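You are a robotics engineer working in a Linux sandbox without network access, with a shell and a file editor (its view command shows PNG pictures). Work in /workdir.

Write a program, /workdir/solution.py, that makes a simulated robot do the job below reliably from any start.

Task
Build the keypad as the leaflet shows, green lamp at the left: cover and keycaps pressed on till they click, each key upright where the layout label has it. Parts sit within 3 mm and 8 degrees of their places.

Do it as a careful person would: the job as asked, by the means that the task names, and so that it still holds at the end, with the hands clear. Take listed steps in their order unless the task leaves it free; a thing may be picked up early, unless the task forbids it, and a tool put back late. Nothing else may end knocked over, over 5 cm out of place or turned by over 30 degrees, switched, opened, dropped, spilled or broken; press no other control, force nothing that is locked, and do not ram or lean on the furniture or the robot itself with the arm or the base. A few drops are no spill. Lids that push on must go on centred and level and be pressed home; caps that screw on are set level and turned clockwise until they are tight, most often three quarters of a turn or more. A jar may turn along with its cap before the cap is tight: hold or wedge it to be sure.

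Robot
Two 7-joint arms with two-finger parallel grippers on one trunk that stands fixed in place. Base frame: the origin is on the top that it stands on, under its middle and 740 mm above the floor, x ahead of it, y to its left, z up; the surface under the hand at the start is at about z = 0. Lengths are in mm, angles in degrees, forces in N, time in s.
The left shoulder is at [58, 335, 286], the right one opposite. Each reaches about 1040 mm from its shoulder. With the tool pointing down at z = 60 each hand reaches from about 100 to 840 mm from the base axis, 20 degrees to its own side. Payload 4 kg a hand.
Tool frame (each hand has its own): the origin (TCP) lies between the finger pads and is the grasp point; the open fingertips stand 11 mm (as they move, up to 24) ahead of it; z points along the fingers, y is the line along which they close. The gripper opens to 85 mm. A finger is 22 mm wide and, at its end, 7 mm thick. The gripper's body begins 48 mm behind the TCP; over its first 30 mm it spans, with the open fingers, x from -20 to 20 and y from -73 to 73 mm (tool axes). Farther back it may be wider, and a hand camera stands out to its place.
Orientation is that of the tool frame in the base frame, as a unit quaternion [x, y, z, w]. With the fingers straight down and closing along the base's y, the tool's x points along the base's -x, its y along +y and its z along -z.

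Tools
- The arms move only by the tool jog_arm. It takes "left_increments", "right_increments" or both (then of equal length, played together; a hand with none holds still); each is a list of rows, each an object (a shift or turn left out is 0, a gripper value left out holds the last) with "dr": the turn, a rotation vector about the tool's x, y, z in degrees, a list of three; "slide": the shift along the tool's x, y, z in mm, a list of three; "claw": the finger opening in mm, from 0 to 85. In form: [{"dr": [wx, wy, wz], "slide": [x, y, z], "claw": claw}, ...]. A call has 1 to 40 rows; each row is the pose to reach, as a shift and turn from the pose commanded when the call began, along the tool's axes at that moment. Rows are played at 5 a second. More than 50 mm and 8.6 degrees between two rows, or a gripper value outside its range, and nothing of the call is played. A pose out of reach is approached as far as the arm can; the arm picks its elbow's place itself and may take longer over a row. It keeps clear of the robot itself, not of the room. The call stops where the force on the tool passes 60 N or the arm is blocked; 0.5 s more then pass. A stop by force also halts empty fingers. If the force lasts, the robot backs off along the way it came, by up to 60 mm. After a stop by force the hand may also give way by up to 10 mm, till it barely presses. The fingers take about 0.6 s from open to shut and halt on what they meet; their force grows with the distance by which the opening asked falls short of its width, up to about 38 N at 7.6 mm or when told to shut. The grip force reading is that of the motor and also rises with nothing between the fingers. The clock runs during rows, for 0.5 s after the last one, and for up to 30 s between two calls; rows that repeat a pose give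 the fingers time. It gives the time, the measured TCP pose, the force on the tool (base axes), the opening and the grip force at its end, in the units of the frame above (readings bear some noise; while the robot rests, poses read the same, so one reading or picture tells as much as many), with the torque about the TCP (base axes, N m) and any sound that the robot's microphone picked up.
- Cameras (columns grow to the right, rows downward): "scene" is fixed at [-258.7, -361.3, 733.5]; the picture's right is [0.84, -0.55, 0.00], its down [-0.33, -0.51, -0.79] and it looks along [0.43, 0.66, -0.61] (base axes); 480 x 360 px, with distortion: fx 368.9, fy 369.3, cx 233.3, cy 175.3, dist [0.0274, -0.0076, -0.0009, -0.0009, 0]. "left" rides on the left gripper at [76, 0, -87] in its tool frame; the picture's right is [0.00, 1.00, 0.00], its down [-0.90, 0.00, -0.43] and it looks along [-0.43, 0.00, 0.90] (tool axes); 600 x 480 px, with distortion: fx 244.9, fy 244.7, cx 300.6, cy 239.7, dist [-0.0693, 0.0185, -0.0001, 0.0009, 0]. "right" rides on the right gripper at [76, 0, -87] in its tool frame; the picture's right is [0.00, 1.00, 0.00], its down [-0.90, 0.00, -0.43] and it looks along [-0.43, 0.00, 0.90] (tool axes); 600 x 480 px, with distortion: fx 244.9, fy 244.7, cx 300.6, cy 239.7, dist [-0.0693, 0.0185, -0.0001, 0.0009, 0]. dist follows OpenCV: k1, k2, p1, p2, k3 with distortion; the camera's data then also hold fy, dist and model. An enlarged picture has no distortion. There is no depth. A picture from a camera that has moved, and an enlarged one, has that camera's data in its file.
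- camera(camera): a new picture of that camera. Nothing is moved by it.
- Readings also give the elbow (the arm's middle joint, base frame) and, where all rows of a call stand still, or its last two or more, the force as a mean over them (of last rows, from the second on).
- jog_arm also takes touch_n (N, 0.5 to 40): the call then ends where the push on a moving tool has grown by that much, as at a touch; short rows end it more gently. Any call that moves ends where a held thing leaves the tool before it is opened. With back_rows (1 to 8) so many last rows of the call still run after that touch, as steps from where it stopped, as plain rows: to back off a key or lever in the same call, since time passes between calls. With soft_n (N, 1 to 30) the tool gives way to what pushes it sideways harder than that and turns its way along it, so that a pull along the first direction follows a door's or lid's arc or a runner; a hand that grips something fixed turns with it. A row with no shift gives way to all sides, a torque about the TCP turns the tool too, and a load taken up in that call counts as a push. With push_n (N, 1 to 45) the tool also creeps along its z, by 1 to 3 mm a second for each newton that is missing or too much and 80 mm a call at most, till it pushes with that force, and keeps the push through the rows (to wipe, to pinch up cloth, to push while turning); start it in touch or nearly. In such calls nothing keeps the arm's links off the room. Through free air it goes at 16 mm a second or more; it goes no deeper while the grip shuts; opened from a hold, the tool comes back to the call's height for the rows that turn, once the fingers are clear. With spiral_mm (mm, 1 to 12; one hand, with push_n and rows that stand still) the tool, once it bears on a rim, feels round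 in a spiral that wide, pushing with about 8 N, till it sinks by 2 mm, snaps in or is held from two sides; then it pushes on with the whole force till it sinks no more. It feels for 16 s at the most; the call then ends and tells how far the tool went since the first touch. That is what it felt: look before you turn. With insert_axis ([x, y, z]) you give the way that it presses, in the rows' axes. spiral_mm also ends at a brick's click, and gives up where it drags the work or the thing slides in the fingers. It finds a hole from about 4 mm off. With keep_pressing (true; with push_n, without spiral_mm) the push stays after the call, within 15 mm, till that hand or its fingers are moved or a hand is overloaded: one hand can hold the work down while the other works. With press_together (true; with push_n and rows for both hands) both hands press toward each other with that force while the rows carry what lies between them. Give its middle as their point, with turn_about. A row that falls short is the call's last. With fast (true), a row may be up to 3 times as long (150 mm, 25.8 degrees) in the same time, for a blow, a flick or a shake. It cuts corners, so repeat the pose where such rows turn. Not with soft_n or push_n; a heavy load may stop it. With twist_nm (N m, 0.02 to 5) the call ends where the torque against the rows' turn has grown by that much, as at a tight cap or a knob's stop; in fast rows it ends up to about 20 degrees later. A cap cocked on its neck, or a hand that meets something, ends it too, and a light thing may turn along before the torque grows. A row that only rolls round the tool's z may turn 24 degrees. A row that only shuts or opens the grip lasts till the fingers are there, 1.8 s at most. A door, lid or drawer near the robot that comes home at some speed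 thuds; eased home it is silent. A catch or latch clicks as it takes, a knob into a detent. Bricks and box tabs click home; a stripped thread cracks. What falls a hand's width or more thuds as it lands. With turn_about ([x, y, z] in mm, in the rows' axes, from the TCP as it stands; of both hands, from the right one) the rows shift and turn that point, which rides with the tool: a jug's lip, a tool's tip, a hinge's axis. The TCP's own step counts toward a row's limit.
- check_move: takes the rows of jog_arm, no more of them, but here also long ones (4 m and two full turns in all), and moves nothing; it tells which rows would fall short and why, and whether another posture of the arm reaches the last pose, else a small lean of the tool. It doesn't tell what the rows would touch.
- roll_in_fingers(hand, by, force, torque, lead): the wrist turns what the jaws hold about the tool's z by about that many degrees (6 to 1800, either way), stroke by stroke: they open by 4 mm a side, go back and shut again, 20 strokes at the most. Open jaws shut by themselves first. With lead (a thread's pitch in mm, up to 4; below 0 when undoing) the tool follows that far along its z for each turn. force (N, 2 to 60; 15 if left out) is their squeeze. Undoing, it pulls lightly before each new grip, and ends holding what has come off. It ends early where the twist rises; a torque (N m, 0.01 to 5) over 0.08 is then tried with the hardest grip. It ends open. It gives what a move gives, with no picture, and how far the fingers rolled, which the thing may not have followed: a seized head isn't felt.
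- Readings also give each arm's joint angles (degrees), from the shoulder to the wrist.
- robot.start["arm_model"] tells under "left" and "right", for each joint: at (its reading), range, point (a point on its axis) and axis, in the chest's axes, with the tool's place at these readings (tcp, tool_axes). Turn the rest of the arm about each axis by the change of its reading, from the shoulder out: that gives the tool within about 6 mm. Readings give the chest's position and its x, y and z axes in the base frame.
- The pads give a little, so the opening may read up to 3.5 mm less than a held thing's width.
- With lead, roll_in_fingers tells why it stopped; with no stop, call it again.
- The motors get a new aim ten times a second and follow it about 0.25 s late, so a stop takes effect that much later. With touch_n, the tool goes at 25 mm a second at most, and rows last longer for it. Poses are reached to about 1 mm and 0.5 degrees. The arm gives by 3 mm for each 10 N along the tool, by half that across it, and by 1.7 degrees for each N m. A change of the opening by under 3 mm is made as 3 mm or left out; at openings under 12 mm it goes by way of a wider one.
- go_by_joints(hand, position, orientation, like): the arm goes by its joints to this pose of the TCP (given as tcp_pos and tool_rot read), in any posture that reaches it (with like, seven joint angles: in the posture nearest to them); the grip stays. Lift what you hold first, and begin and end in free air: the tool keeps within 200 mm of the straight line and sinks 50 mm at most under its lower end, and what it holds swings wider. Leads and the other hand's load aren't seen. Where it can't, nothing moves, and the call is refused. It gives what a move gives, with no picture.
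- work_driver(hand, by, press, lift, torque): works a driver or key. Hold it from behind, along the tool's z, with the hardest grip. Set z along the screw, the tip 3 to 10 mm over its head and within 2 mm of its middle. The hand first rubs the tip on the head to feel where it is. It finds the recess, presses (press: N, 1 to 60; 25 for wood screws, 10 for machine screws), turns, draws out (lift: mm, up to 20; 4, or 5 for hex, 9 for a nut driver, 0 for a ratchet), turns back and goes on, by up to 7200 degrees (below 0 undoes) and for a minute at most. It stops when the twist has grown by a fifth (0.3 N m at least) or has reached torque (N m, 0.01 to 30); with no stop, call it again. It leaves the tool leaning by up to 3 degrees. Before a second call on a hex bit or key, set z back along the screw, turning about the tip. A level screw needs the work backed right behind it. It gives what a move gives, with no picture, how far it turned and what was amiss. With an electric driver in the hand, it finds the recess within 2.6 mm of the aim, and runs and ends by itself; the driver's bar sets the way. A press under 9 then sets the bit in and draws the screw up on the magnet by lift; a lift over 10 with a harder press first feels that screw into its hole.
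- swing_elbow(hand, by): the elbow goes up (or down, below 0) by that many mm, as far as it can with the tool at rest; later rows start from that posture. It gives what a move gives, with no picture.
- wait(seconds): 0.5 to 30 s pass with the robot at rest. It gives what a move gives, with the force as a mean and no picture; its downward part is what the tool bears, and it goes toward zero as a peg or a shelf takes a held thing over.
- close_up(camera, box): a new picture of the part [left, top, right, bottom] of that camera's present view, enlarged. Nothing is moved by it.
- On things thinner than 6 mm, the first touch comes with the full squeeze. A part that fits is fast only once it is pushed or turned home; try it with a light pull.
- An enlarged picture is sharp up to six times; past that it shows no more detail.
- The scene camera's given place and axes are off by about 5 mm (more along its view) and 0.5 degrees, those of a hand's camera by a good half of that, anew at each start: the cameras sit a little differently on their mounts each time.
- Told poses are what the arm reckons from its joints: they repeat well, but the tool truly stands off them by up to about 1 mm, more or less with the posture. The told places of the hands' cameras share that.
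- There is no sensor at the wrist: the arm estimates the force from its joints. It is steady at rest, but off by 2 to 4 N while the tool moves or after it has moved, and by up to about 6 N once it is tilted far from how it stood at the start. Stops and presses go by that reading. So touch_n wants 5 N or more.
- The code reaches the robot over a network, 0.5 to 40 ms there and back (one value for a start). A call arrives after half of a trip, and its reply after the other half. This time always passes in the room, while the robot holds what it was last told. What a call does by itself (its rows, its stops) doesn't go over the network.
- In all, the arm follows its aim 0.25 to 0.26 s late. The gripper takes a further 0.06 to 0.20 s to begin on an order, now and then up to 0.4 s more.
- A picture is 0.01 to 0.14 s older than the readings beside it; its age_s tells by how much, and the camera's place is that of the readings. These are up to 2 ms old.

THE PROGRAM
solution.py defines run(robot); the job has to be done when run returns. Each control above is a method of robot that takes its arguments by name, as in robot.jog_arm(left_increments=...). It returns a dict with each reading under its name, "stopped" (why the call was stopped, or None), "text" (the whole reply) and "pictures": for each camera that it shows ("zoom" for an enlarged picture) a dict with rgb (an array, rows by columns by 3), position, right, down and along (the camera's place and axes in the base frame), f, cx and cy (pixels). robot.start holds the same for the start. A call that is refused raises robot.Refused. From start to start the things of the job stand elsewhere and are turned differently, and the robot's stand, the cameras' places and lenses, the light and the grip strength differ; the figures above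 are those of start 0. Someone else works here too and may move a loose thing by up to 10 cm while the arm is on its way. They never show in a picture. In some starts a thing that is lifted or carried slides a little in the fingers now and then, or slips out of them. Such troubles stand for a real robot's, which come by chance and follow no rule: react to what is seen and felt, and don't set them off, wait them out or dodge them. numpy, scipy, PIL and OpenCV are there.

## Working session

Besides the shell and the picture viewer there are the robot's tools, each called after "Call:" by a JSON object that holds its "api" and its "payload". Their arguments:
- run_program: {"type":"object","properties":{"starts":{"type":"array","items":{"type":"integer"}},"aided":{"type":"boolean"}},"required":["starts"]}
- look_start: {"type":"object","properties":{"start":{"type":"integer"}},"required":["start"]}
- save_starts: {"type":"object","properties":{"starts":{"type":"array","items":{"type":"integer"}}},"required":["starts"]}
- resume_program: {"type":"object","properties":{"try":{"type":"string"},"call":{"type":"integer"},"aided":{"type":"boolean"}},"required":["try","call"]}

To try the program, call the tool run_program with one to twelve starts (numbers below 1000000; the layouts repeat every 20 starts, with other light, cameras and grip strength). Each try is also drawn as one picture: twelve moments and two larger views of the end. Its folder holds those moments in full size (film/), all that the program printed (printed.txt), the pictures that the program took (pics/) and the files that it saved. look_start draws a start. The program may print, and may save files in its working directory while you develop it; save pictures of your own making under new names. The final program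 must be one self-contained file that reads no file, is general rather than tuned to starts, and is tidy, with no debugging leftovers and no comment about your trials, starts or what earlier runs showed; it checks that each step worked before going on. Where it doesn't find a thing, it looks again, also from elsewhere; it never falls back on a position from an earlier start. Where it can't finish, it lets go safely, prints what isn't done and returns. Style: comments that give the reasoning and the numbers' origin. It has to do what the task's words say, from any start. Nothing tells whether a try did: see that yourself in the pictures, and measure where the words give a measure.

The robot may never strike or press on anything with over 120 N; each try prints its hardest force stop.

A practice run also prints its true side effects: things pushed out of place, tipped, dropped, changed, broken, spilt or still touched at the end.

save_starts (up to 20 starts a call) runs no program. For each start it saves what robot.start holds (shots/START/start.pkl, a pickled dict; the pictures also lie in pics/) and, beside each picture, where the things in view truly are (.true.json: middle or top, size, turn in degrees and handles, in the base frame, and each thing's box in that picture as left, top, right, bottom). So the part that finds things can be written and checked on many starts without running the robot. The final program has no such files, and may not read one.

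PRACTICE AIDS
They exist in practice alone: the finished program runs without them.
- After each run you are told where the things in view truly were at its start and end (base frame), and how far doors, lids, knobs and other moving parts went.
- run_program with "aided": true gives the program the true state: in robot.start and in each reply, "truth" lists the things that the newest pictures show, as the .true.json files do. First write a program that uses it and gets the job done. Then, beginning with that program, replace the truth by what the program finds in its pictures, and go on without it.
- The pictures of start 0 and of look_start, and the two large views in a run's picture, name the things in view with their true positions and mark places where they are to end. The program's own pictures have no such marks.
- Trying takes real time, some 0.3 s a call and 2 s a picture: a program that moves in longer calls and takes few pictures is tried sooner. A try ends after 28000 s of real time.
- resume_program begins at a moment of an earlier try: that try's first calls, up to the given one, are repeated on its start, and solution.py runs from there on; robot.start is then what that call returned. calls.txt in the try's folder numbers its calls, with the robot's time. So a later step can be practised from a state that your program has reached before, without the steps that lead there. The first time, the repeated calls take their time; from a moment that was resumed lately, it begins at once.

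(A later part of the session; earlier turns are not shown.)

View /workdir/tmp/v.png

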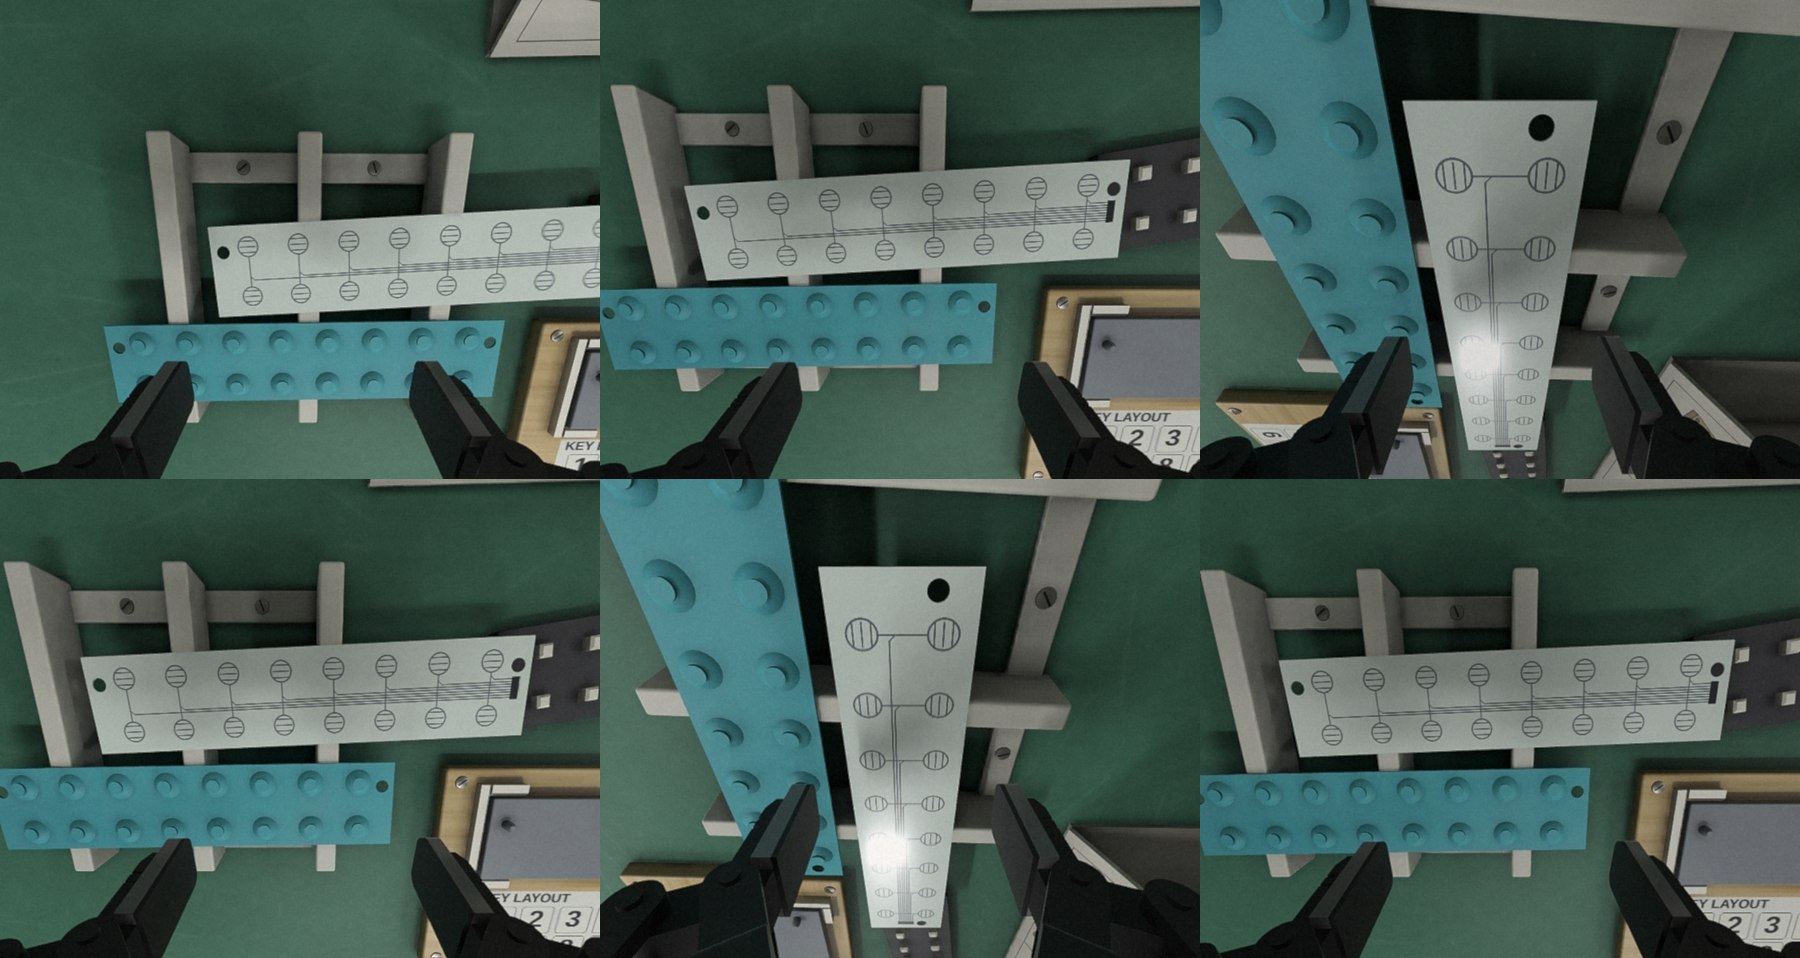

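```bash
cd /workdir; for f in runs/0[3-6]*/log.txt; do awk -v r=$(echo $f | cut -d/ -f2) '/^!!.*(left the tool|not in the fingers|met something|not seen in the fingers)/{print r, substr($0,4,75); print "      " substr(prev,1,75); want=1} want && /measure .* 8 \[/{s=$0; sub(/\(.vs guess[^)]*\)\)/,"",s); print "    " substr(s,1,150); want=0} /^   #/{prev=$0}' $f; done | grep -v '^0[56][0-9]_start3[389] ' | cut -c1-160 | head -120
```

```text
038_start18 laying the back plate: the back plate is not seen in the fingers; trying ag
         #91 close_up [0, 0, 600, 480]
      measure back plate 8 [317.92 387.83  16.38  89.67  -1.24   4.71]  [([322.0, 393.0, 24.0], 90.0, 6, [12.0, 37.0])]
038_start27 key 8 of the far row: the keycap is not seen in the fingers; trying again
         #330 close_up [240, 211, 362, 309]
038_start27 key 8 of the far row: the keycap is not seen in the fingers; trying again
         #341 close_up [240, 213, 361, 310]
038_start27 key 8 of the far row: the keycap is not seen in the fingers; trying again
         #352 close_up [241, 214, 363, 312]
038_start27 key 8 of the far row: the keycap is not seen in the fingers; trying again
         #363 close_up [239, 214, 362, 312]
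038_start27 key 8 of the far row: the keycap is not seen in the fingers; trying again
         #374 close_up [243, 213, 365, 311]
038_start27 key 8 of the far row: the keycap is not seen in the fingers; trying again
         #385 close_up [240, 215, 362, 313]
038_start27 key 8 of the far row: the keycap is not seen in the fingers; trying again
         #396 close_up [240, 215, 363, 314]
038_start27 key 8 of the far row: the keycap is not seen in the fingers; trying again
         #407 close_up [241, 213, 363, 310]
038_start27 key 8 of the far row: the keycap is not seen in the fingers; trying again
         #418 close_up [241, 213, 364, 311]
038_start27 key 8 of the far row: the keycap is not seen in the fingers; trying again
         #429 close_up [241, 211, 364, 309]
038_start31 laying the dome sheet: stopped in row 2 (left hand): the held thing left th
         #108 t=147.5 l 2 [ 349.7   584.7    50.   -269.75  -20.11] F [0.9, -0.2,
      measure dome sheet 8 [346.51 631.63  29.15  82.42  -0.06   0.09]  [([344.0, 634.0, 31.0], -97.0, 0, [28.0, 34.0])]
038_start31 key 3 of the far row: the fingers met something over the keycap; trying aga
         #299 t=449.0 l 9 [ 345.2   376.2    68.8  -183.58  -11.95] F [1.3, -0.5,
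038_start31 key 5 of the far row: the fingers met something over the keycap; trying aga
         #408 t=648.4 l 9 [ 343.4   324.6    69.   -182.11  -11.95] F [1.1, -0.5,
045_start27 laying the back plate: stopped in row 4 (right hand): the held thing left t
         #87 t=145.6 r 9 [ 109.6   155.1    96.6  -159.45  -28.12] F [0.0, -2.3, 
      measure back plate 8 [  24.88   96.71    0.72 -163.2     0.19    0.64]  [([18.0, 94.0, 7.0], -163.0, 0, [0.0, 15.0])]
045_start47 key 1 of the far row: the keycap is not in the fingers; trying again
         #232 t=397.3 r 5 [ 226.9    30.5    57.4  -179.43  -12.17] F [-0.2, -2.3
045_start47 key 1 of the far row: the keycap is not in the fingers; trying again
         #240 t=408.6 r 5 [ 214.8    31.9    56.3  -180.92   10.1 ] F [-0.3, -1.7
046_start49 laying the back plate: the back plate is not seen in the fingers; trying ag
         #52 close_up [29, 25, 563, 453]
      measure back plate 8 [ 39.62 651.16   0.31  95.95  -0.07  -0.04]  [([40.0, 657.0, 7.0], 96.0, 0, [0.0, 15.0])]
053_start24 laying the circuit sheet: the circuit sheet is not in the fingers; trying a
         #89 t=150.4 l 5 [ 328.1   234.7    63.5  -270.11  -19.71] F [-0.2, 0.7, 
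      measure circuit sheet 8 [443.12 584.    28.38  87.43  -0.05   1.13]  [([442.0, 585.0, 28.0], -93.0, 0, [28.0, 29.0])]
         #222 t=350.4 r 5 [ 325.6    43.1    57.8  -269.92  -20.03] F [0.3, -0.4,
      measure cover 8 [325.53  88.33  19.99 -89.58   0.13   0.35]  [([325.0, 88.0, 28.0], -90.0, 0, [20.0, 36.0])]
053_start37 pressing the cover on: stopped in row 2 (left hand): the held thing left th
         #255 t=410.6 l 2 [ 324.5   342.3    59.4  -269.69  -19.3 ] F [-0.3, -0.6
      measure cover 8 [325.18 388.57  20.92 -89.71  -0.53   0.26]  [([325.0, 388.0, 29.0], -90.0, 0, [21.0, 37.0])]
068_start40 laying the dome sheet: the dome sheet is not seen in the fingers; trying ag
         #92 close_up [80, 17, 541, 386]
      measure dome sheet 8 [299.74 633.02  28.09 -88.81  -0.27  -0.12]  [([300.0, 633.0, 31.0], -89.0, 0, [28.0, 34.0])]
068_start44 laying the dome sheet: stopped in row 2 (left hand): the held thing left th
         #93 t=141.8 l 5 [ 351.4   536.7    54.   -268.87  -20.28] F [-0.4, 2.1, 
      measure dome sheet 8 [349.83 585.26  28.03 -89.27  -0.06  -0.17]  [([350.0, 585.0, 31.0], -89.0, 0, [28.0, 34.0])]
068_start67 laying the circuit sheet: stopped in row 4 (right hand): the held thing lef
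         #117 t=191.8 r 10 [ 345.1    84.4    90.5  -270.66  -12.18] F [1.8, -0.7
      measure circuit sheet 8 [376.41 227.75  28.5  -92.11  -0.05  -1.09]  [([376.0, 217.0, 28.0], -92.0, 0, [28.0, 29.0])]
068_start67 laying the circuit sheet: the circuit sheet is not in the fingers; trying a
         #129 t=209.8 r 5 [ 374.1   175.2    58.3  -272.19   -4.21] F [1.8, 0.9, 
      measure circuit sheet 8 [375.5  218.02  28.25 -91.49   0.02   0.15]  [([375.0, 217.0, 28.0], -91.0, 0, [28.0, 29.0])]
068_start69 laying the circuit sheet: stopped in row 5 (left hand): the held thing left
         #89 t=149.2 l 11 [335.5  749.8   90.5  -90.08  -4.13] F [1.4, -0.1, 1.2]
      measure circuit sheet 8 [360.03 770.67  29.11  93.39  -0.1    0.34]  [([359.0, 770.0, 28.0], -87.0, 0, [28.0, 29.0])]
068_start69 laying the circuit sheet: the circuit sheet is not in the fingers; trying a
         #106 t=172.8 l 5 [357.   817.    60.3  -86.38 -20.2 ] F [2.0, -2.0, 0.8]
      measure circuit sheet 8 [361.54 768.83  28.69 -87.21   0.06  -0.06]  [([361.0, 769.0, 28.0], -87.0, 0, [28.0, 29.0])]
068_start69 laying the circuit sheet: stopped in row 4 (left hand): the held thing left
         #117 t=190.0 l 5 [358.6  814.5   57.3  -86.88 -12.27] F [0.8, -0.6, 1.6]
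      measure circuit sheet 8 [362.49 767.06  28.84 -87.66   0.05  -0.15]  [([362.0, 767.0, 28.0], -88.0, 0, [28.0, 29.0])]
```

```bash
cd /workdir && wc -l src/*.py && cat dev/build.sh && cat src/10_head.py
```

```text
  154 src/10_head.py
  439 src/20_vision.py
  361 src/30_hand.py
  633 src/40_job.py
 1587 total
#!/bin/bash
# build.sh [final | extra files]
cd /workdir
if [ "$1" = final ]; then cat src/*.py > solution.py; else cat src/*.py dev/suffix.py "$@" > solution.py; fi
python3 -m py_compile solution.py && wc -l solution.py; rm -rf __pycache__
"""Builds the keypad in its jig, in the leaflet's order.

Back plate into the nest, circuit sheet and dome sheet onto its pins, cover
pressed on with its lamp at the left, then the far and the near row of keycaps.

All places come from the hand cameras. A camera is first calibrated on the jig,
and which key goes where is read off the jig's layout label. Each part is
measured three times: before it is gripped (it may have been moved), in the
fingers just above its place (it may have slid), and after it has been let go.

Lengths are in mm, angles in degrees, forces in N. A thing's frame lies in the
middle of its underside, with x to the right and y away from the robot when it
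is the right way round. Sizes and colours were measured in pictures of the kit.
"""
import contextlib
import itertools
from dataclasses import dataclass

import cv2
import numpy as np
from scipy.ndimage import (gaussian_filter1d, grey_closing, grey_opening, maximum_filter,
                           median_filter)
from scipy.optimize import least_squares, linear_sum_assignment
from scipy.spatial.transform import Rotation


class Setback(Exception):
    """A step did not work out; it may be tried again after a new look."""


class Stuck(Exception):
    """The job cannot go on."""


# ------------------------------------------------------------------ geometry

def frame(x=0.0, y=0.0, z=0.0, yaw=0.0, pitch=0.0, roll=0.0):
    """The 4 x 4 pose with this shift and these turns about z, y and x."""
    pose = np.eye(4)
    pose[:3, :3] = Rotation.from_euler("ZYX", [yaw, pitch, roll], degrees=True).as_matrix()
    pose[:3, 3] = x, y, z
    return pose


def numbers(pose):
    """The six arguments of frame() that give this pose."""
    return np.r_[pose[:3, 3], Rotation.from_matrix(pose[:3, :3]).as_euler("ZYX", degrees=True)]


def between(first, second):
    """The second pose as seen from the first."""
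    return np.linalg.solve(first, second)


def moved(pose, points):
    return np.asarray(points, float) @ pose[:3, :3].T + pose[:3, 3]


def wrap(angle):
    return (angle + 180.0) % 360.0 - 180.0


def unit(vectors):
    return vectors / (np.linalg.norm(vectors, axis=-1, keepdims=True) + 1e-9)


def grid(xs, ys, z=0.0):
    """Points with a row for each y and a column for each x."""
    x, y = np.meshgrid(xs, ys)
    return np.stack([x, y, np.full(x.shape, z)], axis=-1)


def rectangle(left, right, near, far, z, along=40, across=14):
    """An outline: a row for each point, with its place and the outline's direction.

    It runs anticlockwise, so the face that it bounds lies to its left. The
    corners are left out, as they are rounded.
    """
    corners = np.array([[left, near, z], [right, near, z], [right, far, z], [left, far, z]], float)
    sides = []
    for start, end, count in zip(corners, np.roll(corners, -1, 0), (along, across) * 2):
        way = unit(end - start)
        sides.append(np.c_[np.linspace(start + 2 * way, end - 2 * way, count),
                           np.tile(way, (count, 1))])
    return np.vstack(sides)


def hole(x, y, z, radius):
    """The outline of a hole: clockwise, as the face lies outside it."""
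    turn = np.linspace(0, 2 * np.pi, 12, endpoint=False)
    cos, sin = np.cos(turn), np.sin(turn)
    return np.c_[x + radius * cos, y + radius * sin, z + 0 * turn, sin, -cos, 0 * turn]


# ------------------------------------------------------------------- the kit

@dataclass(frozen=True, eq=False)
class Part:
    name: str
    half: tuple        # half the length and the width of its top face
    top: float         # height of that face over its underside
    colour: tuple      # of that face, where the label's paper shows as PAPER
    # What tells its direction: x, y and a weight, which is above 0 where this end
    # has the face's colour (a tab) and below 0 where it has not (a hole, the lamp).
    marks: tuple = ()
    store: float = 0.0   # height of its underside where it is laid out
    seat: float = 0.0    # the same in the keypad

    @property
    def outline(self):
        x, y = self.half
        return rectangle(-x, x, -y, y, self.top)

    def box(self, margin=0.0):
        x, y = np.add(self.half, margin)
        return np.array(list(itertools.product((-x, x), (-y, y), (0.0, self.top))))


PAPER = (178, 178, 172)
TRAY_BLUE = (58, 92, 150)
HOLES = ((-107.7, 11.0, -1), (107.7, 11.0, -1))     # in both sheets, over the plate's pins
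HOLE_RADIUS = 3.35

# The jig's marks lie on the blank head of its label, which is on the near side.
JIG = Part("jig", (144.0, 75.85), 12.0, (173, 152, 110), tuple((x, -16, -1) for x in (20, 55, 90)))
PLATE = Part("back plate", (117.5, 27.8), 7.3, (118, 122, 126), ((124, 0, 3), (124, -19, -1.5), (124, 19, -1.5)), seat=12.0)
CIRCUIT = Part("circuit sheet", (114.3, 24.6), 0.8, (172, 181, 173), HOLES, store=28.0, seat=20.0)
DOMES = Part("dome sheet", (114.3, 24.6), 1.5, (69, 139, 144), HOLES, store=28.0, seat=20.8)
COVER = Part("cover", (117.7, 27.8), 10.0, (54, 55, 55), ((-111, 0, -1),), seat=20.0)
KEY = Part("keycap", (7.93, 7.93), 15.0, PAPER, store=4.0, seat=30.0)
SHEETS = (CIRCUIT, DOMES)

NEST = frame(y=31.45)                       # the nest's middle on the jig's board
LABEL = rectangle(-114.0, 114.0, -72.55, -10.55, JIG.top)

# The keys' places in the leaflet's order: (row, column), the far row first.
SLOTS = list(itertools.product(range(2), range(8)))
KEY_PITCH = 27.0
# The middles of their cells in the label, on the jig.
CELLS = np.array([((column - 3.5) * KEY_PITCH, (-34.2, -58.9)[row], JIG.top) for row, column in SLOTS])


def stem_of(slot):
    """Where a key belongs, seen from the keypad's middle at table height."""
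    row, column = SLOTS[slot]
    return frame((column - 3.5) * KEY_PITCH, (0.5 - row) * KEY_PITCH, KEY.seat)


def tip_ahead(opening):
    """How far the fingertips stand ahead of the TCP: they swing forward as they close."""
    return float(np.interp(opening, [0, 18, 30, 49, 56, 70, 85],
                           [24.2, 24.3, 23.5, 21.3, 19.8, 16.3, 10.8]))
```

```bash
cd /workdir && cat src/20_vision.py
```

```text
# -------------------------------------------------------------------- seeing

def camera_pose(picture):
    """The camera's pose as the robot tells it (x right, y down, z along the view)."""
    pose = np.eye(4)
    axes = np.c_[picture["right"], picture["down"], picture["along"]]
    pose[:3, :3] = Rotation.from_matrix(axes).as_matrix()
    pose[:3, 3] = picture["position"]
    return pose


class Lens:
    """Maps points in a camera's frame to pixels."""

    def __init__(self, picture):
        self.focal = np.array([picture["f"], picture.get("fy", picture["f"])])
        # The given centre counts from the picture's corner, OpenCV from its first pixel.
        self.centre = np.array([picture["cx"], picture["cy"]]) - 0.5
        self.dist = picture.get("dist", np.zeros(5))
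        self.size = np.array(picture["rgb"].shape[1::-1])

    def pixels(self, points):
        depth = np.maximum(points[..., 2], 1.0)
        x, y = points[..., 0] / depth, points[..., 1] / depth
        k1, k2, p1, p2, k3 = self.dist
        r2 = np.minimum(x * x + y * y, 4.0)     # far outside the picture the series fails
        gain = 1 + r2 * (k1 + r2 * (k2 + r2 * k3))
        return self.centre + self.focal * np.stack(
            [x * gain + 2 * p1 * x * y + p2 * (r2 + 2 * x * x),
             y * gain + 2 * p2 * x * y + p1 * (r2 + 2 * y * y)], axis=-1)


class View:
    """A hand camera's picture, with its pose and what blocks its sight."""

    def __init__(self, picture, mount_error, gain, tool, opening):
        self.rgb = picture["rgb"].astype(np.float32) * np.float32(gain)
        self.lens = Lens(picture)
        self.told = camera_pose(picture)
        self.pose = self.told @ mount_error
        self.tool = tool
        # Boxes round the palm and, on each side, the finger and its linkage.
        inner, tip = opening / 2, tip_ahead(opening)
        self.blinds = [(tool, (-24, -50, -100), (22, 50, -57))]
        for side in (1, -1):
            self.blinds += [
                (tool, (-12, side * (inner - 0.5), tip - 42), (12, side * (inner + 13), tip + 1)),
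                (tool, (-21, side * (inner + 1), -100), (21, side * 80, tip - 36))]

    def pixels(self, points):
        return self.lens.pixels(moved(np.linalg.inv(self.pose), points))

    def shows(self, points, border=1.0):
        uv = self.pixels(points)
        shown = ((uv >= border) & (uv <= self.lens.size - 1 - border)).all(axis=-1)
        for pose, corner, opposite in self.blinds:
            inverse = np.linalg.inv(pose)
            eye = moved(inverse, self.pose[:3, 3])
            ray = moved(inverse, points) - eye + 1e-9
            first, second = (corner - eye) / ray, (opposite - eye) / ray
            enters = np.minimum(first, second).max(axis=-1)
            leaves = np.maximum(first, second).min(axis=-1)
            shown &= (enters > np.minimum(leaves, 1.0)) | (leaves < 0)
        return shown

    def sample(self, uv):
        uv = np.atleast_2d(uv).astype(np.float32)
        table = uv.reshape(len(uv), -1, 2)
        colours = cv2.remap(self.rgb, table, None, cv2.INTER_LINEAR, borderMode=cv2.BORDER_REPLICATE)
        return colours.reshape(uv.shape[:-1] + (3,))

    def colours(self, points):
        return self.sample(self.pixels(points))


def likeness(rgb, colour):
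    """1 for this colour, falling to 0 for others.

    Shadows and gloss change the brightness by a third or so but hardly the
    ratios between the channels, so these count three times as much.
    """
    ratio = np.log((rgb + 4.0) / (np.asarray(colour) + 4.0))
    red, blue = ratio[..., 0] - ratio[..., 1], ratio[..., 2] - ratio[..., 1]
    return np.exp(-0.5 * ((red ** 2 + blue ** 2) / 0.13 ** 2 + (ratio.mean(axis=-1) / 0.4) ** 2))


def contrast(difference):
    """The size of a difference in colour. Hue counts most: grey plate and wood are equally bright."""
    grey = difference.mean(axis=-1, keepdims=True)
    return np.linalg.norm(grey + 2.5 * (difference - grey), axis=-1)


def find_edges(view, pose, outline, depth, rim, reach):
    """Looks for the real edge up to `reach` mm to either side of each point of an outline.

    Gives the points that are in sight, and for each the edge's pixel, the
    outward direction there, the pixels per mm, and whether there is an edge.
    """
    outline = outline[view.shows(moved(pose, outline[:, :3]), border=5)]
    if len(outline) < 8:
        return outline[:0], np.zeros((0, 2)), np.zeros((0, 2)), np.zeros(0), np.zeros(0, bool)
    points = moved(pose, outline[:, :3])
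    uv = view.pixels(points)
    along = unit(view.pixels(moved(pose, outline[:, :3] + outline[:, 3:])) - uv)
    out = np.c_[-along[:, 1], along[:, 0]]
    scale = view.lens.focal[0] / ((points - view.pose[:3, 3]) @ view.pose[:3, 2])
    span = np.clip(reach * scale, 1.5, 40.0)[:, None]
    foot = view.pixels(moved(pose, outline[:, :3] - (0, 0, depth)))
    flank = np.maximum(((foot - uv) * out).sum(axis=1), rim * scale)[:, None, None]

    # Colours across the outline in steps of half a pixel, averaged a little along it.
    steps = np.arange(-2 * np.ceil(span.max()) - 8, 2 * np.ceil(span.max()) + 9) / 2
    line = uv[:, None] + steps[:, None] * out[:, None]
    profile = np.mean([view.sample(line + k * along[:, None]) for k in (-1.5, 0, 1.5)], axis=0)
    slope = contrast(gaussian_filter1d(profile, 1.5, axis=1, order=1))

    # An edge counts if it has the face's colour 2.5 px inside and another one outside.
    # The hand's shadow darkens stretches of the face by up to a half.
    within = view.sample(uv - (span + 3) * out) + 1
    face = np.median(within, axis=0)
    light = median_filter(within.sum(axis=1), 11, mode="nearest") / face.sum()
    face = face * np.clip(light, 0.5, 1.3)[:, None, None]
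    size = np.linalg.norm(face, axis=2) + 30
    inside, outside = np.roll(profile, 5, axis=1), np.roll(profile, -5, axis=1)
    like_face = np.exp(-(contrast(inside - face) / (0.27 * size)) ** 2)
    # The foot of the part's flank (`depth` high) is an edge too, and so is a `rim`
    # of what lies under it; but these have a change of shade just further in.
    shade = np.linalg.norm(view.sample(line - (flank + 2.5) * out[:, None])
                           - view.sample(line - 2.5 * out[:, None]), axis=2)
    like_face *= np.exp(-(shade / (0.12 * size)) ** 2)
    usable = ((slope >= np.roll(slope, 1, axis=1)) & (slope > np.roll(slope, -1, axis=1))
              & (np.abs(steps) <= span) & (like_face > 0.2)
              & (np.linalg.norm(inside - outside, axis=2) > 0.07 * size))
    merit = usable * np.sqrt(slope) * like_face * np.exp(-0.5 * (steps / span) ** 2)
    rows, best = np.arange(len(uv)), np.clip(merit.argmax(axis=1), 1, len(steps) - 2)
    before, peak, after = (slope[rows, best + k] for k in (-1, 0, 1))
    vertex = np.clip(0.5 * (before - after) / np.minimum(before - 2 * peak + after, -1e-6), -1, 1)
    edges = uv + (steps[best] + vertex / 2)[:, None] * out
    return outline, edges, out, scale, usable[rows, best]


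def fit(views, outlines, placing, spread, reach):
    """Finds the numbers x for which placing(x, view) lays the outlines on the pictures' edges.

    `outlines` holds each outline with its depth and rim for find_edges().
    `spread` tells how far from 0 each number is expected, `reach` how far off
    the edges may be at first. The reach shrinks from round to round, and points
    that miss by much count less and less. Gives x, the points in sight, and
    which of them lie on an edge in the end.
    """
    spread = np.asarray(spread, float)
    x = np.zeros(len(spread))
    reaches = [r for r in reach * 0.6 ** np.arange(8) if r > 1.0] + [0.9, 0.7]
    for reach in reaches:
        found = [(view, *find_edges(view, placing(x, view), *outline, reach))
                 for view in views for outline in outlines]

        def misses(x):
            return np.concatenate([
                ((view.pixels(moved(placing(x, view), points[:, :3])) - edges) * out).sum(axis=1)
                / scale for view, points, edges, out, scale, _ in found])

        is_edge = np.concatenate([entry[-1] for entry in found])
        miss = misses(x)
        slopes = np.stack([(misses(x + 1e-3 * step) - miss) / 1e-3
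                           for step in np.diag(spread)], axis=1)
        for softness in (reach / 2, reach / 3, reach / 4):
            # Neighbouring points err alike, so each is trusted to 1 mm only, not to 0.1.
            weight = is_edge / (1 + (miss / softness) ** 2)
            step = np.linalg.solve(slopes.T * weight @ slopes + np.eye(len(x)),
                                   -(slopes.T * weight) @ miss - x / np.maximum(spread, 1e-9))
            x, miss = x + step * spread, miss + slopes @ step
    scales = np.concatenate([entry[4] for entry in found])
    on_edge = is_edge & (np.abs(miss) < np.maximum(0.5, 0.8 / scales))
    return x, np.vstack([entry[1] for entry in found]), on_edge


def face_colour(view, part, pose):
    """The colour that a part shows just inside its outline."""
    points = moved(pose, part.outline[:, :3] * (0.96, 0.88, 1))
    shown = view.shows(points)
    return np.median(view.colours(points)[shown], axis=0) if shown.any() else np.zeros(3)


def measure(view, part, guess, spread, reach, width=1.0):
    """A part's pose near a guess, or None if the picture does not bear it out.

    `spread` is the guess's error in frame()'s six numbers. A `width` under 1
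    is for a sheet that is squeezed to about that share of its width.
    """
    def placing(x, _):
        return guess @ frame(*x[:6]) @ np.diag([1, width + x[6], 1, 1])

    outline, rim = part.outline, 0.0
    if part in SHEETS:      # the plate stands out from them by 3.2 mm
        outline = np.vstack([outline] + [hole(x, y, part.top, HOLE_RADIUS) for x, y, _ in HOLES])
        rim = 3.2 * width
    x, points, on_edge = fit([view], [(outline, part.top, rim)], placing,
                             [*spread, 0.1 * (width < 1)], reach)
    # Both sides and an end have to be there. What is seen flatter than 1 in 3 is too
    # crowded to tell.
    sight = unit(view.pose[:3, 3] - moved(placing(x, view), points[:, :3]))
    telling = (sight[:, 2] > 0.33) & (abs(points[:, :2]) > np.subtract(part.half, 0.01)).any(axis=1)
    sides = [on_edge[telling & (points[:, 3 + axis] * sign > 0.99)].sum()
             for axis in (0, 1) for sign in (1, -1)]
    if min(sides[:2]) < 8 or max(sides[2:]) < 4 or on_edge[telling].mean() < 0.5:
        return None
    if likeness(face_colour(view, part, placing(x, view)), part.colour) < 0.15:
        return None
    return guess @ frame(*x[:6])


def mark_contrast(view, part, pose):
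    """Up to 1 if the part's marks are where this pose has them, below 0 if at the other end."""
    patch = grid((-1.5, 0, 1.5), (-1.5, 0, 1.5), part.top).reshape(-1, 3)
    marks = np.vstack([patch + (x, y, 0) for x, y, _ in part.marks])
    weights = np.repeat([weight for _, _, weight in part.marks], len(patch))
    points = np.array([moved(pose, marks), moved(pose @ frame(yaw=180), marks)])
    here, there = likeness(view.colours(points), face_colour(view, part, pose))
    shown = view.shows(points).all(axis=0)
    return (weights * (here - there))[shown].mean() if shown.any() else 0.0


def strokes(view, points):
    """How much fine print there is at each point of a grid with steps of 0.7 mm.

    Lines under 3.5 mm wide count, dark or bright; the edges of things and shadows don't.
    """
    grey = cv2.GaussianBlur(np.log(view.colours(points).mean(axis=-1) + 20), (0, 0), 0.6)
    return grey_closing(grey, 5) - grey_opening(grey, 5)


def is_printed(view, part, pose):
    """From close by, a plain face's grain gives up to 0.025, the circuit's tracks 0.1 or more."""
    points = moved(pose, grid(np.arange(-95, 95, 0.7), np.arange(-19, 19, 0.7), part.top))
    return np.percentile(strokes(view, points), 90) > 0.05


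def refine(view, part, pose):
    """A part's pose near a rough guess, or None."""
    roll = 10 if part in SHEETS else 2      # a sheet that hangs on both pins leans by up to 14
    for _ in range(2):      # from far off, the first fit may stop at a neighbouring edge
        if pose is not None:
            pose = measure(view, part, pose, (10, 10, 6, 5, 2, roll), 8)
    return pose


def confirm(view, part, pose):
    """The same for a guess that may be the wrong way round."""
    pose = refine(view, part, pose)
    way_round = 0 if pose is None else mark_contrast(view, part, pose)
    if abs(way_round) < 0.25:
        return None
    return pose if way_round > 0 else pose @ frame(yaw=180)


def search(view, part, level, middle, radius, check=confirm):
    """Poses in which the picture shows a part lying at about this height, the likeliest first.

    The picture is redrawn as seen from above, and a box of the part's size is
    slid and turned over it: it has to be full of the part's colour, with little
    of that colour round it. The best boxes go through `check`.
    """
    step = 3.0
    ticks = np.arange(-radius - 150, radius + 151, step)
    points = grid(middle[0] + ticks, middle[1] + ticks, level + part.top)
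    rgb = view.colours(points)
    like = likeness(rgb, part.colour) + (likeness(rgb, PAPER) if part is JIG else 0)
    like = (like * view.shows(points)).astype(np.float32)
    inner = 2 * np.round(np.divide(part.half, step) - 0.5).astype(int) + 1
    outer = inner + 8
    best, best_yaw = np.zeros_like(like), np.zeros_like(like)
    for yaw in range(0, 180, 3):
        turn = cv2.getRotationMatrix2D(((len(ticks) - 1) / 2,) * 2, yaw, 1.0)
        upright = cv2.warpAffine(like, turn, like.shape)
        within, around = (cv2.boxFilter(upright, -1, tuple(size), normalize=False)
                          for size in (inner, outer))
        score = within / inner.prod() - (around - within) / (outer.prod() - inner.prod())
        score = cv2.warpAffine(score, turn, like.shape, flags=cv2.WARP_INVERSE_MAP + cv2.INTER_LINEAR)
        best_yaw[score > best] = yaw
        best = np.maximum(best, score)
    peaks = ((best == maximum_filter(best, 15)) & (best > 0.15)
             & (np.hypot(*np.meshgrid(ticks, ticks)) <= radius))
    for index in sorted(zip(*np.nonzero(peaks)), key=lambda index: -best[index])[:4]:
        pose = check(view, part, frame(*points[index][:2], level, best_yaw[index]))
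        if pose is not None:
            yield pose


JIG_OUTLINES = [(JIG.outline, JIG.top, 0.0), (LABEL, 0.0, 0.0)]


def cell_shift(view, jig, other_view, other_jig, cell):
    """How far from a cell of the label one view shows the print that the other has there, or None."""
    step, reach = 0.5, 24       # 12 mm to each side: just short of the next cell's half
    ticks = np.arange(-2 * reach, 2 * reach + 1) * step
    wide = cell + grid(ticks, ticks)
    narrow = wide[reach:-reach, reach:-reach]
    scores = cv2.matchTemplate(view.colours(moved(jig, wide)),
                               other_view.colours(moved(other_jig, narrow)), cv2.TM_CCOEFF_NORMED)
    shift = narrow[np.unravel_index(scores.argmax(), scores.shape)] - cell
    return shift if scores.max() > 0.7 and view.shows(moved(jig, narrow + shift)).all() else None


def calibrate(views, sighting):
    """The error of a camera's told mount and the jig's pose, from views of it from several sides.

    The mount's error turns with the hand while the jig stays, which tells the
    two apart. The first view shows the whole jig at the pose `sighting`. The
    label's print, which has no look-alikes, ties the other views to that one
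    closely enough for the edges to be told apart.
    """
    x, y, _, yaw, _, _ = numbers(sighting)
    jig = frame(x, y, 0, yaw)
    # The mount's six spreads are from the robot's description. The jig stands on
    # the table, which leaves its x, y and yaw.
    spread = np.array([4, 4, 8, 0.5, 0.5, 0.5, 10, 10, 3])
    ties = [(views[0], corner, views[0].pixels(moved(sighting, corner))) for corner in JIG.box()[1::2]]

    def result(x):
        return frame(*x[:6]), jig @ frame(x[6], x[7], 0, x[8])

    def placing(x, view):
        mount_error, pose = result(x)
        return view.pose @ between(view.told @ mount_error, pose)

    def misses(x):
        poses = {view: placing(x, view) for view in views}
        return np.concatenate([x / spread] + [view.pixels(moved(poses[view], point)) - pixel
                                              for view, point, pixel in ties])

    rough = least_squares(misses, 0 * spread).x
    for view in views[1:]:
        for cell in CELLS:
            shift = cell_shift(view, placing(rough, view), views[0], sighting, cell)
            if shift is not None:
                ties.append((view, cell, view.pixels(moved(placing(rough, view), cell + shift))))
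        rough = least_squares(misses, rough, loss="soft_l1").x
    x, _, on_edge = fit(views, JIG_OUTLINES, lambda x, view: placing(rough + x, view), spread, 1.6)
    if len({view for view, _, _ in ties}) < 3 or on_edge.mean() < 0.6:
        raise Setback("the pictures of the jig do not agree")
    return result(rough + x)


def sight_jig(view, jig):
    """The jig's pose as this view has it, which differs a little with the arm's posture."""
    x, _, _ = fit([view], JIG_OUTLINES, lambda x, _: jig @ frame(*x), (1.2, 1.2, 0.5, 0.2), 2.6)
    return jig @ frame(*x)


class Legends:
    """The keys' legends as the label shows them, to find and tell the keys by.

    A key bears its cell's glyph at 0.68 of the size, 0.9 mm above its middle,
    with a bar under it. The bar tells 6 from 9, and a key from other print.
    """
    STEP = 0.4
    TICKS = np.arange(-18, 19) * STEP
    TURNS = np.arange(0, 360, 6)

    def __init__(self, view, jig):
        spots = grid(self.TICKS, self.TICKS)
        self.disc = np.linalg.norm(spots, axis=-1) <= 7.25   # on the top at any turn
        x, y, _ = spots[self.disc].T
        self.shading = np.linalg.qr(np.c_[x ** 0, x, y].astype(np.float32))[0]
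        self.colours, self.patterns = [], []
        turned = np.array([moved(frame(yaw=-turn), spots[self.disc]) for turn in self.TURNS])
        x, y = turned[..., 0], turned[..., 1]
        bar = np.clip((3.15 - abs(x)) / 0.6 + 0.5, 0, 1) * np.clip((0.45 - abs(y + 5.23)) / 0.6 + 0.5, 0, 1)
        for middle in CELLS:
            cell = jig @ frame(*middle)
            on_label = np.clip((turned - (-0.1, 0.9, 0)) / 0.68, -9.5, 9.5)
            if not view.shows(moved(cell, on_label[0])).all():
                raise Setback("the label is partly hidden")
            rgb = view.colours(moved(cell, on_label))
            self.colours.append(np.median(rgb[0], axis=0))
            grey = rgb.mean(axis=-1) - self.colours[-1].mean()
            self.patterns.append(grey / max(np.percentile(grey, [2, 98]), key=abs) + bar)
        self.patterns = unit(self.flatten(np.array(self.patterns))).astype(np.float32)
        self.bar = bar

    def flatten(self, samples):
        """The samples without their mean and the gentle shading that gloss lays over them."""
        return samples - samples @ self.shading @ self.shading.T

    @staticmethod
    def tint(colour):
        """The colour's hue, near 0 for white; gloss adds only white, so it stays."""
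        hue = colour - colour.mean()
        return hue / (np.linalg.norm(hue) + 25)

    def match(self, view, plane, radius, swing=180):
        """Reads a key that stands within `radius` and `swing` degrees of this pose, in its plane.

        Gives for each slot how well the print agrees with its legend (up to 1),
        the doubt that colour and bar cast on that, and the pose if it is that key.
        """
        count, side = int(radius / self.STEP), len(self.TICKS)
        ticks = np.arange(-count - side // 2, count + side // 2 + 1) * self.STEP
        rgb = view.colours(moved(plane, grid(ticks, ticks, KEY.top)))
        windows = np.lib.stride_tricks.sliding_window_view(rgb, self.disc.shape, axis=(0, 1))
        windows = self.flatten(windows[..., self.disc])
        # Gloss can make a key brighter than its matt print, or just as bright. So the
        # legend may show in any mix of the channels that stands out from the grain.
        mixing = windows @ windows.swapaxes(-1, -2)
        grain = 0.01 * np.trace(mixing, axis1=-2, axis2=-1) + 4 * self.disc.sum()
        windows = np.linalg.inv(np.linalg.cholesky(
            mixing + grain[..., None, None] * np.eye(3)).astype(np.float32)) @ windows
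        turns = np.flatnonzero(abs(wrap(self.TURNS)) <= swing)
        turns = turns[np.argsort(wrap(self.TURNS[turns]))]
        scores, doubts, poses = [], [], []
        for patterns, colour in zip(self.patterns, self.colours):
            mixes = np.tensordot(patterns[turns], windows, axes=(1, 3))
            table = np.linalg.norm(mixes, axis=-1)
            turn, v, u = index = np.unravel_index(table.argmax(), table.shape)
            fine = np.array(index, float)
            for axis in range(3):       # the top of a parabola through the neighbours
                line = table[index[:axis] + (slice(None),) + index[axis + 1:]]
                before, peak, after = line.take(index[axis] + np.arange(-1, 2), mode="wrap")
                fine[axis] += np.clip(0.5 * (before - after) / min(before - 2 * peak + after, -1e-6), -1, 1)
            face = np.median(rgb[v:v + side, u:u + side][self.disc], axis=0)
            bar = self.bar[turns[turn]]
            barred = unit(mixes[index]) @ windows[v, u] @ bar > 0.25 * (patterns[turns[turn]] @ bar)
            scores.append(table[index])
            doubts.append(0.25 * (np.linalg.norm(self.tint(face) - self.tint(colour)) + (not barred)))
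            poses.append(plane @ frame((fine[2] - count) * self.STEP, (fine[1] - count) * self.STEP,
                                       0, self.TURNS[turns[0]] + fine[0] * self.TURNS[1]))
        return np.array(scores), np.array(doubts), poses

    def scan(self, view, floor):
        """match() for every spot of fine print over this grid of points, 0.7 mm apart."""
        tops = floor + (0, 0, KEY.top)
        busy = cv2.GaussianBlur(strokes(view, tops), (0, 0), 6.0)
        spots = (busy == maximum_filter(busy, 17)) & (busy > 0.02)
        shown = view.shows(tops[spots], border=10)
        busiest = np.argsort(-busy[spots][shown])[:70]
        return [self.match(view, frame(*spot), 8.0) for spot in floor[spots][shown][busiest]]
```

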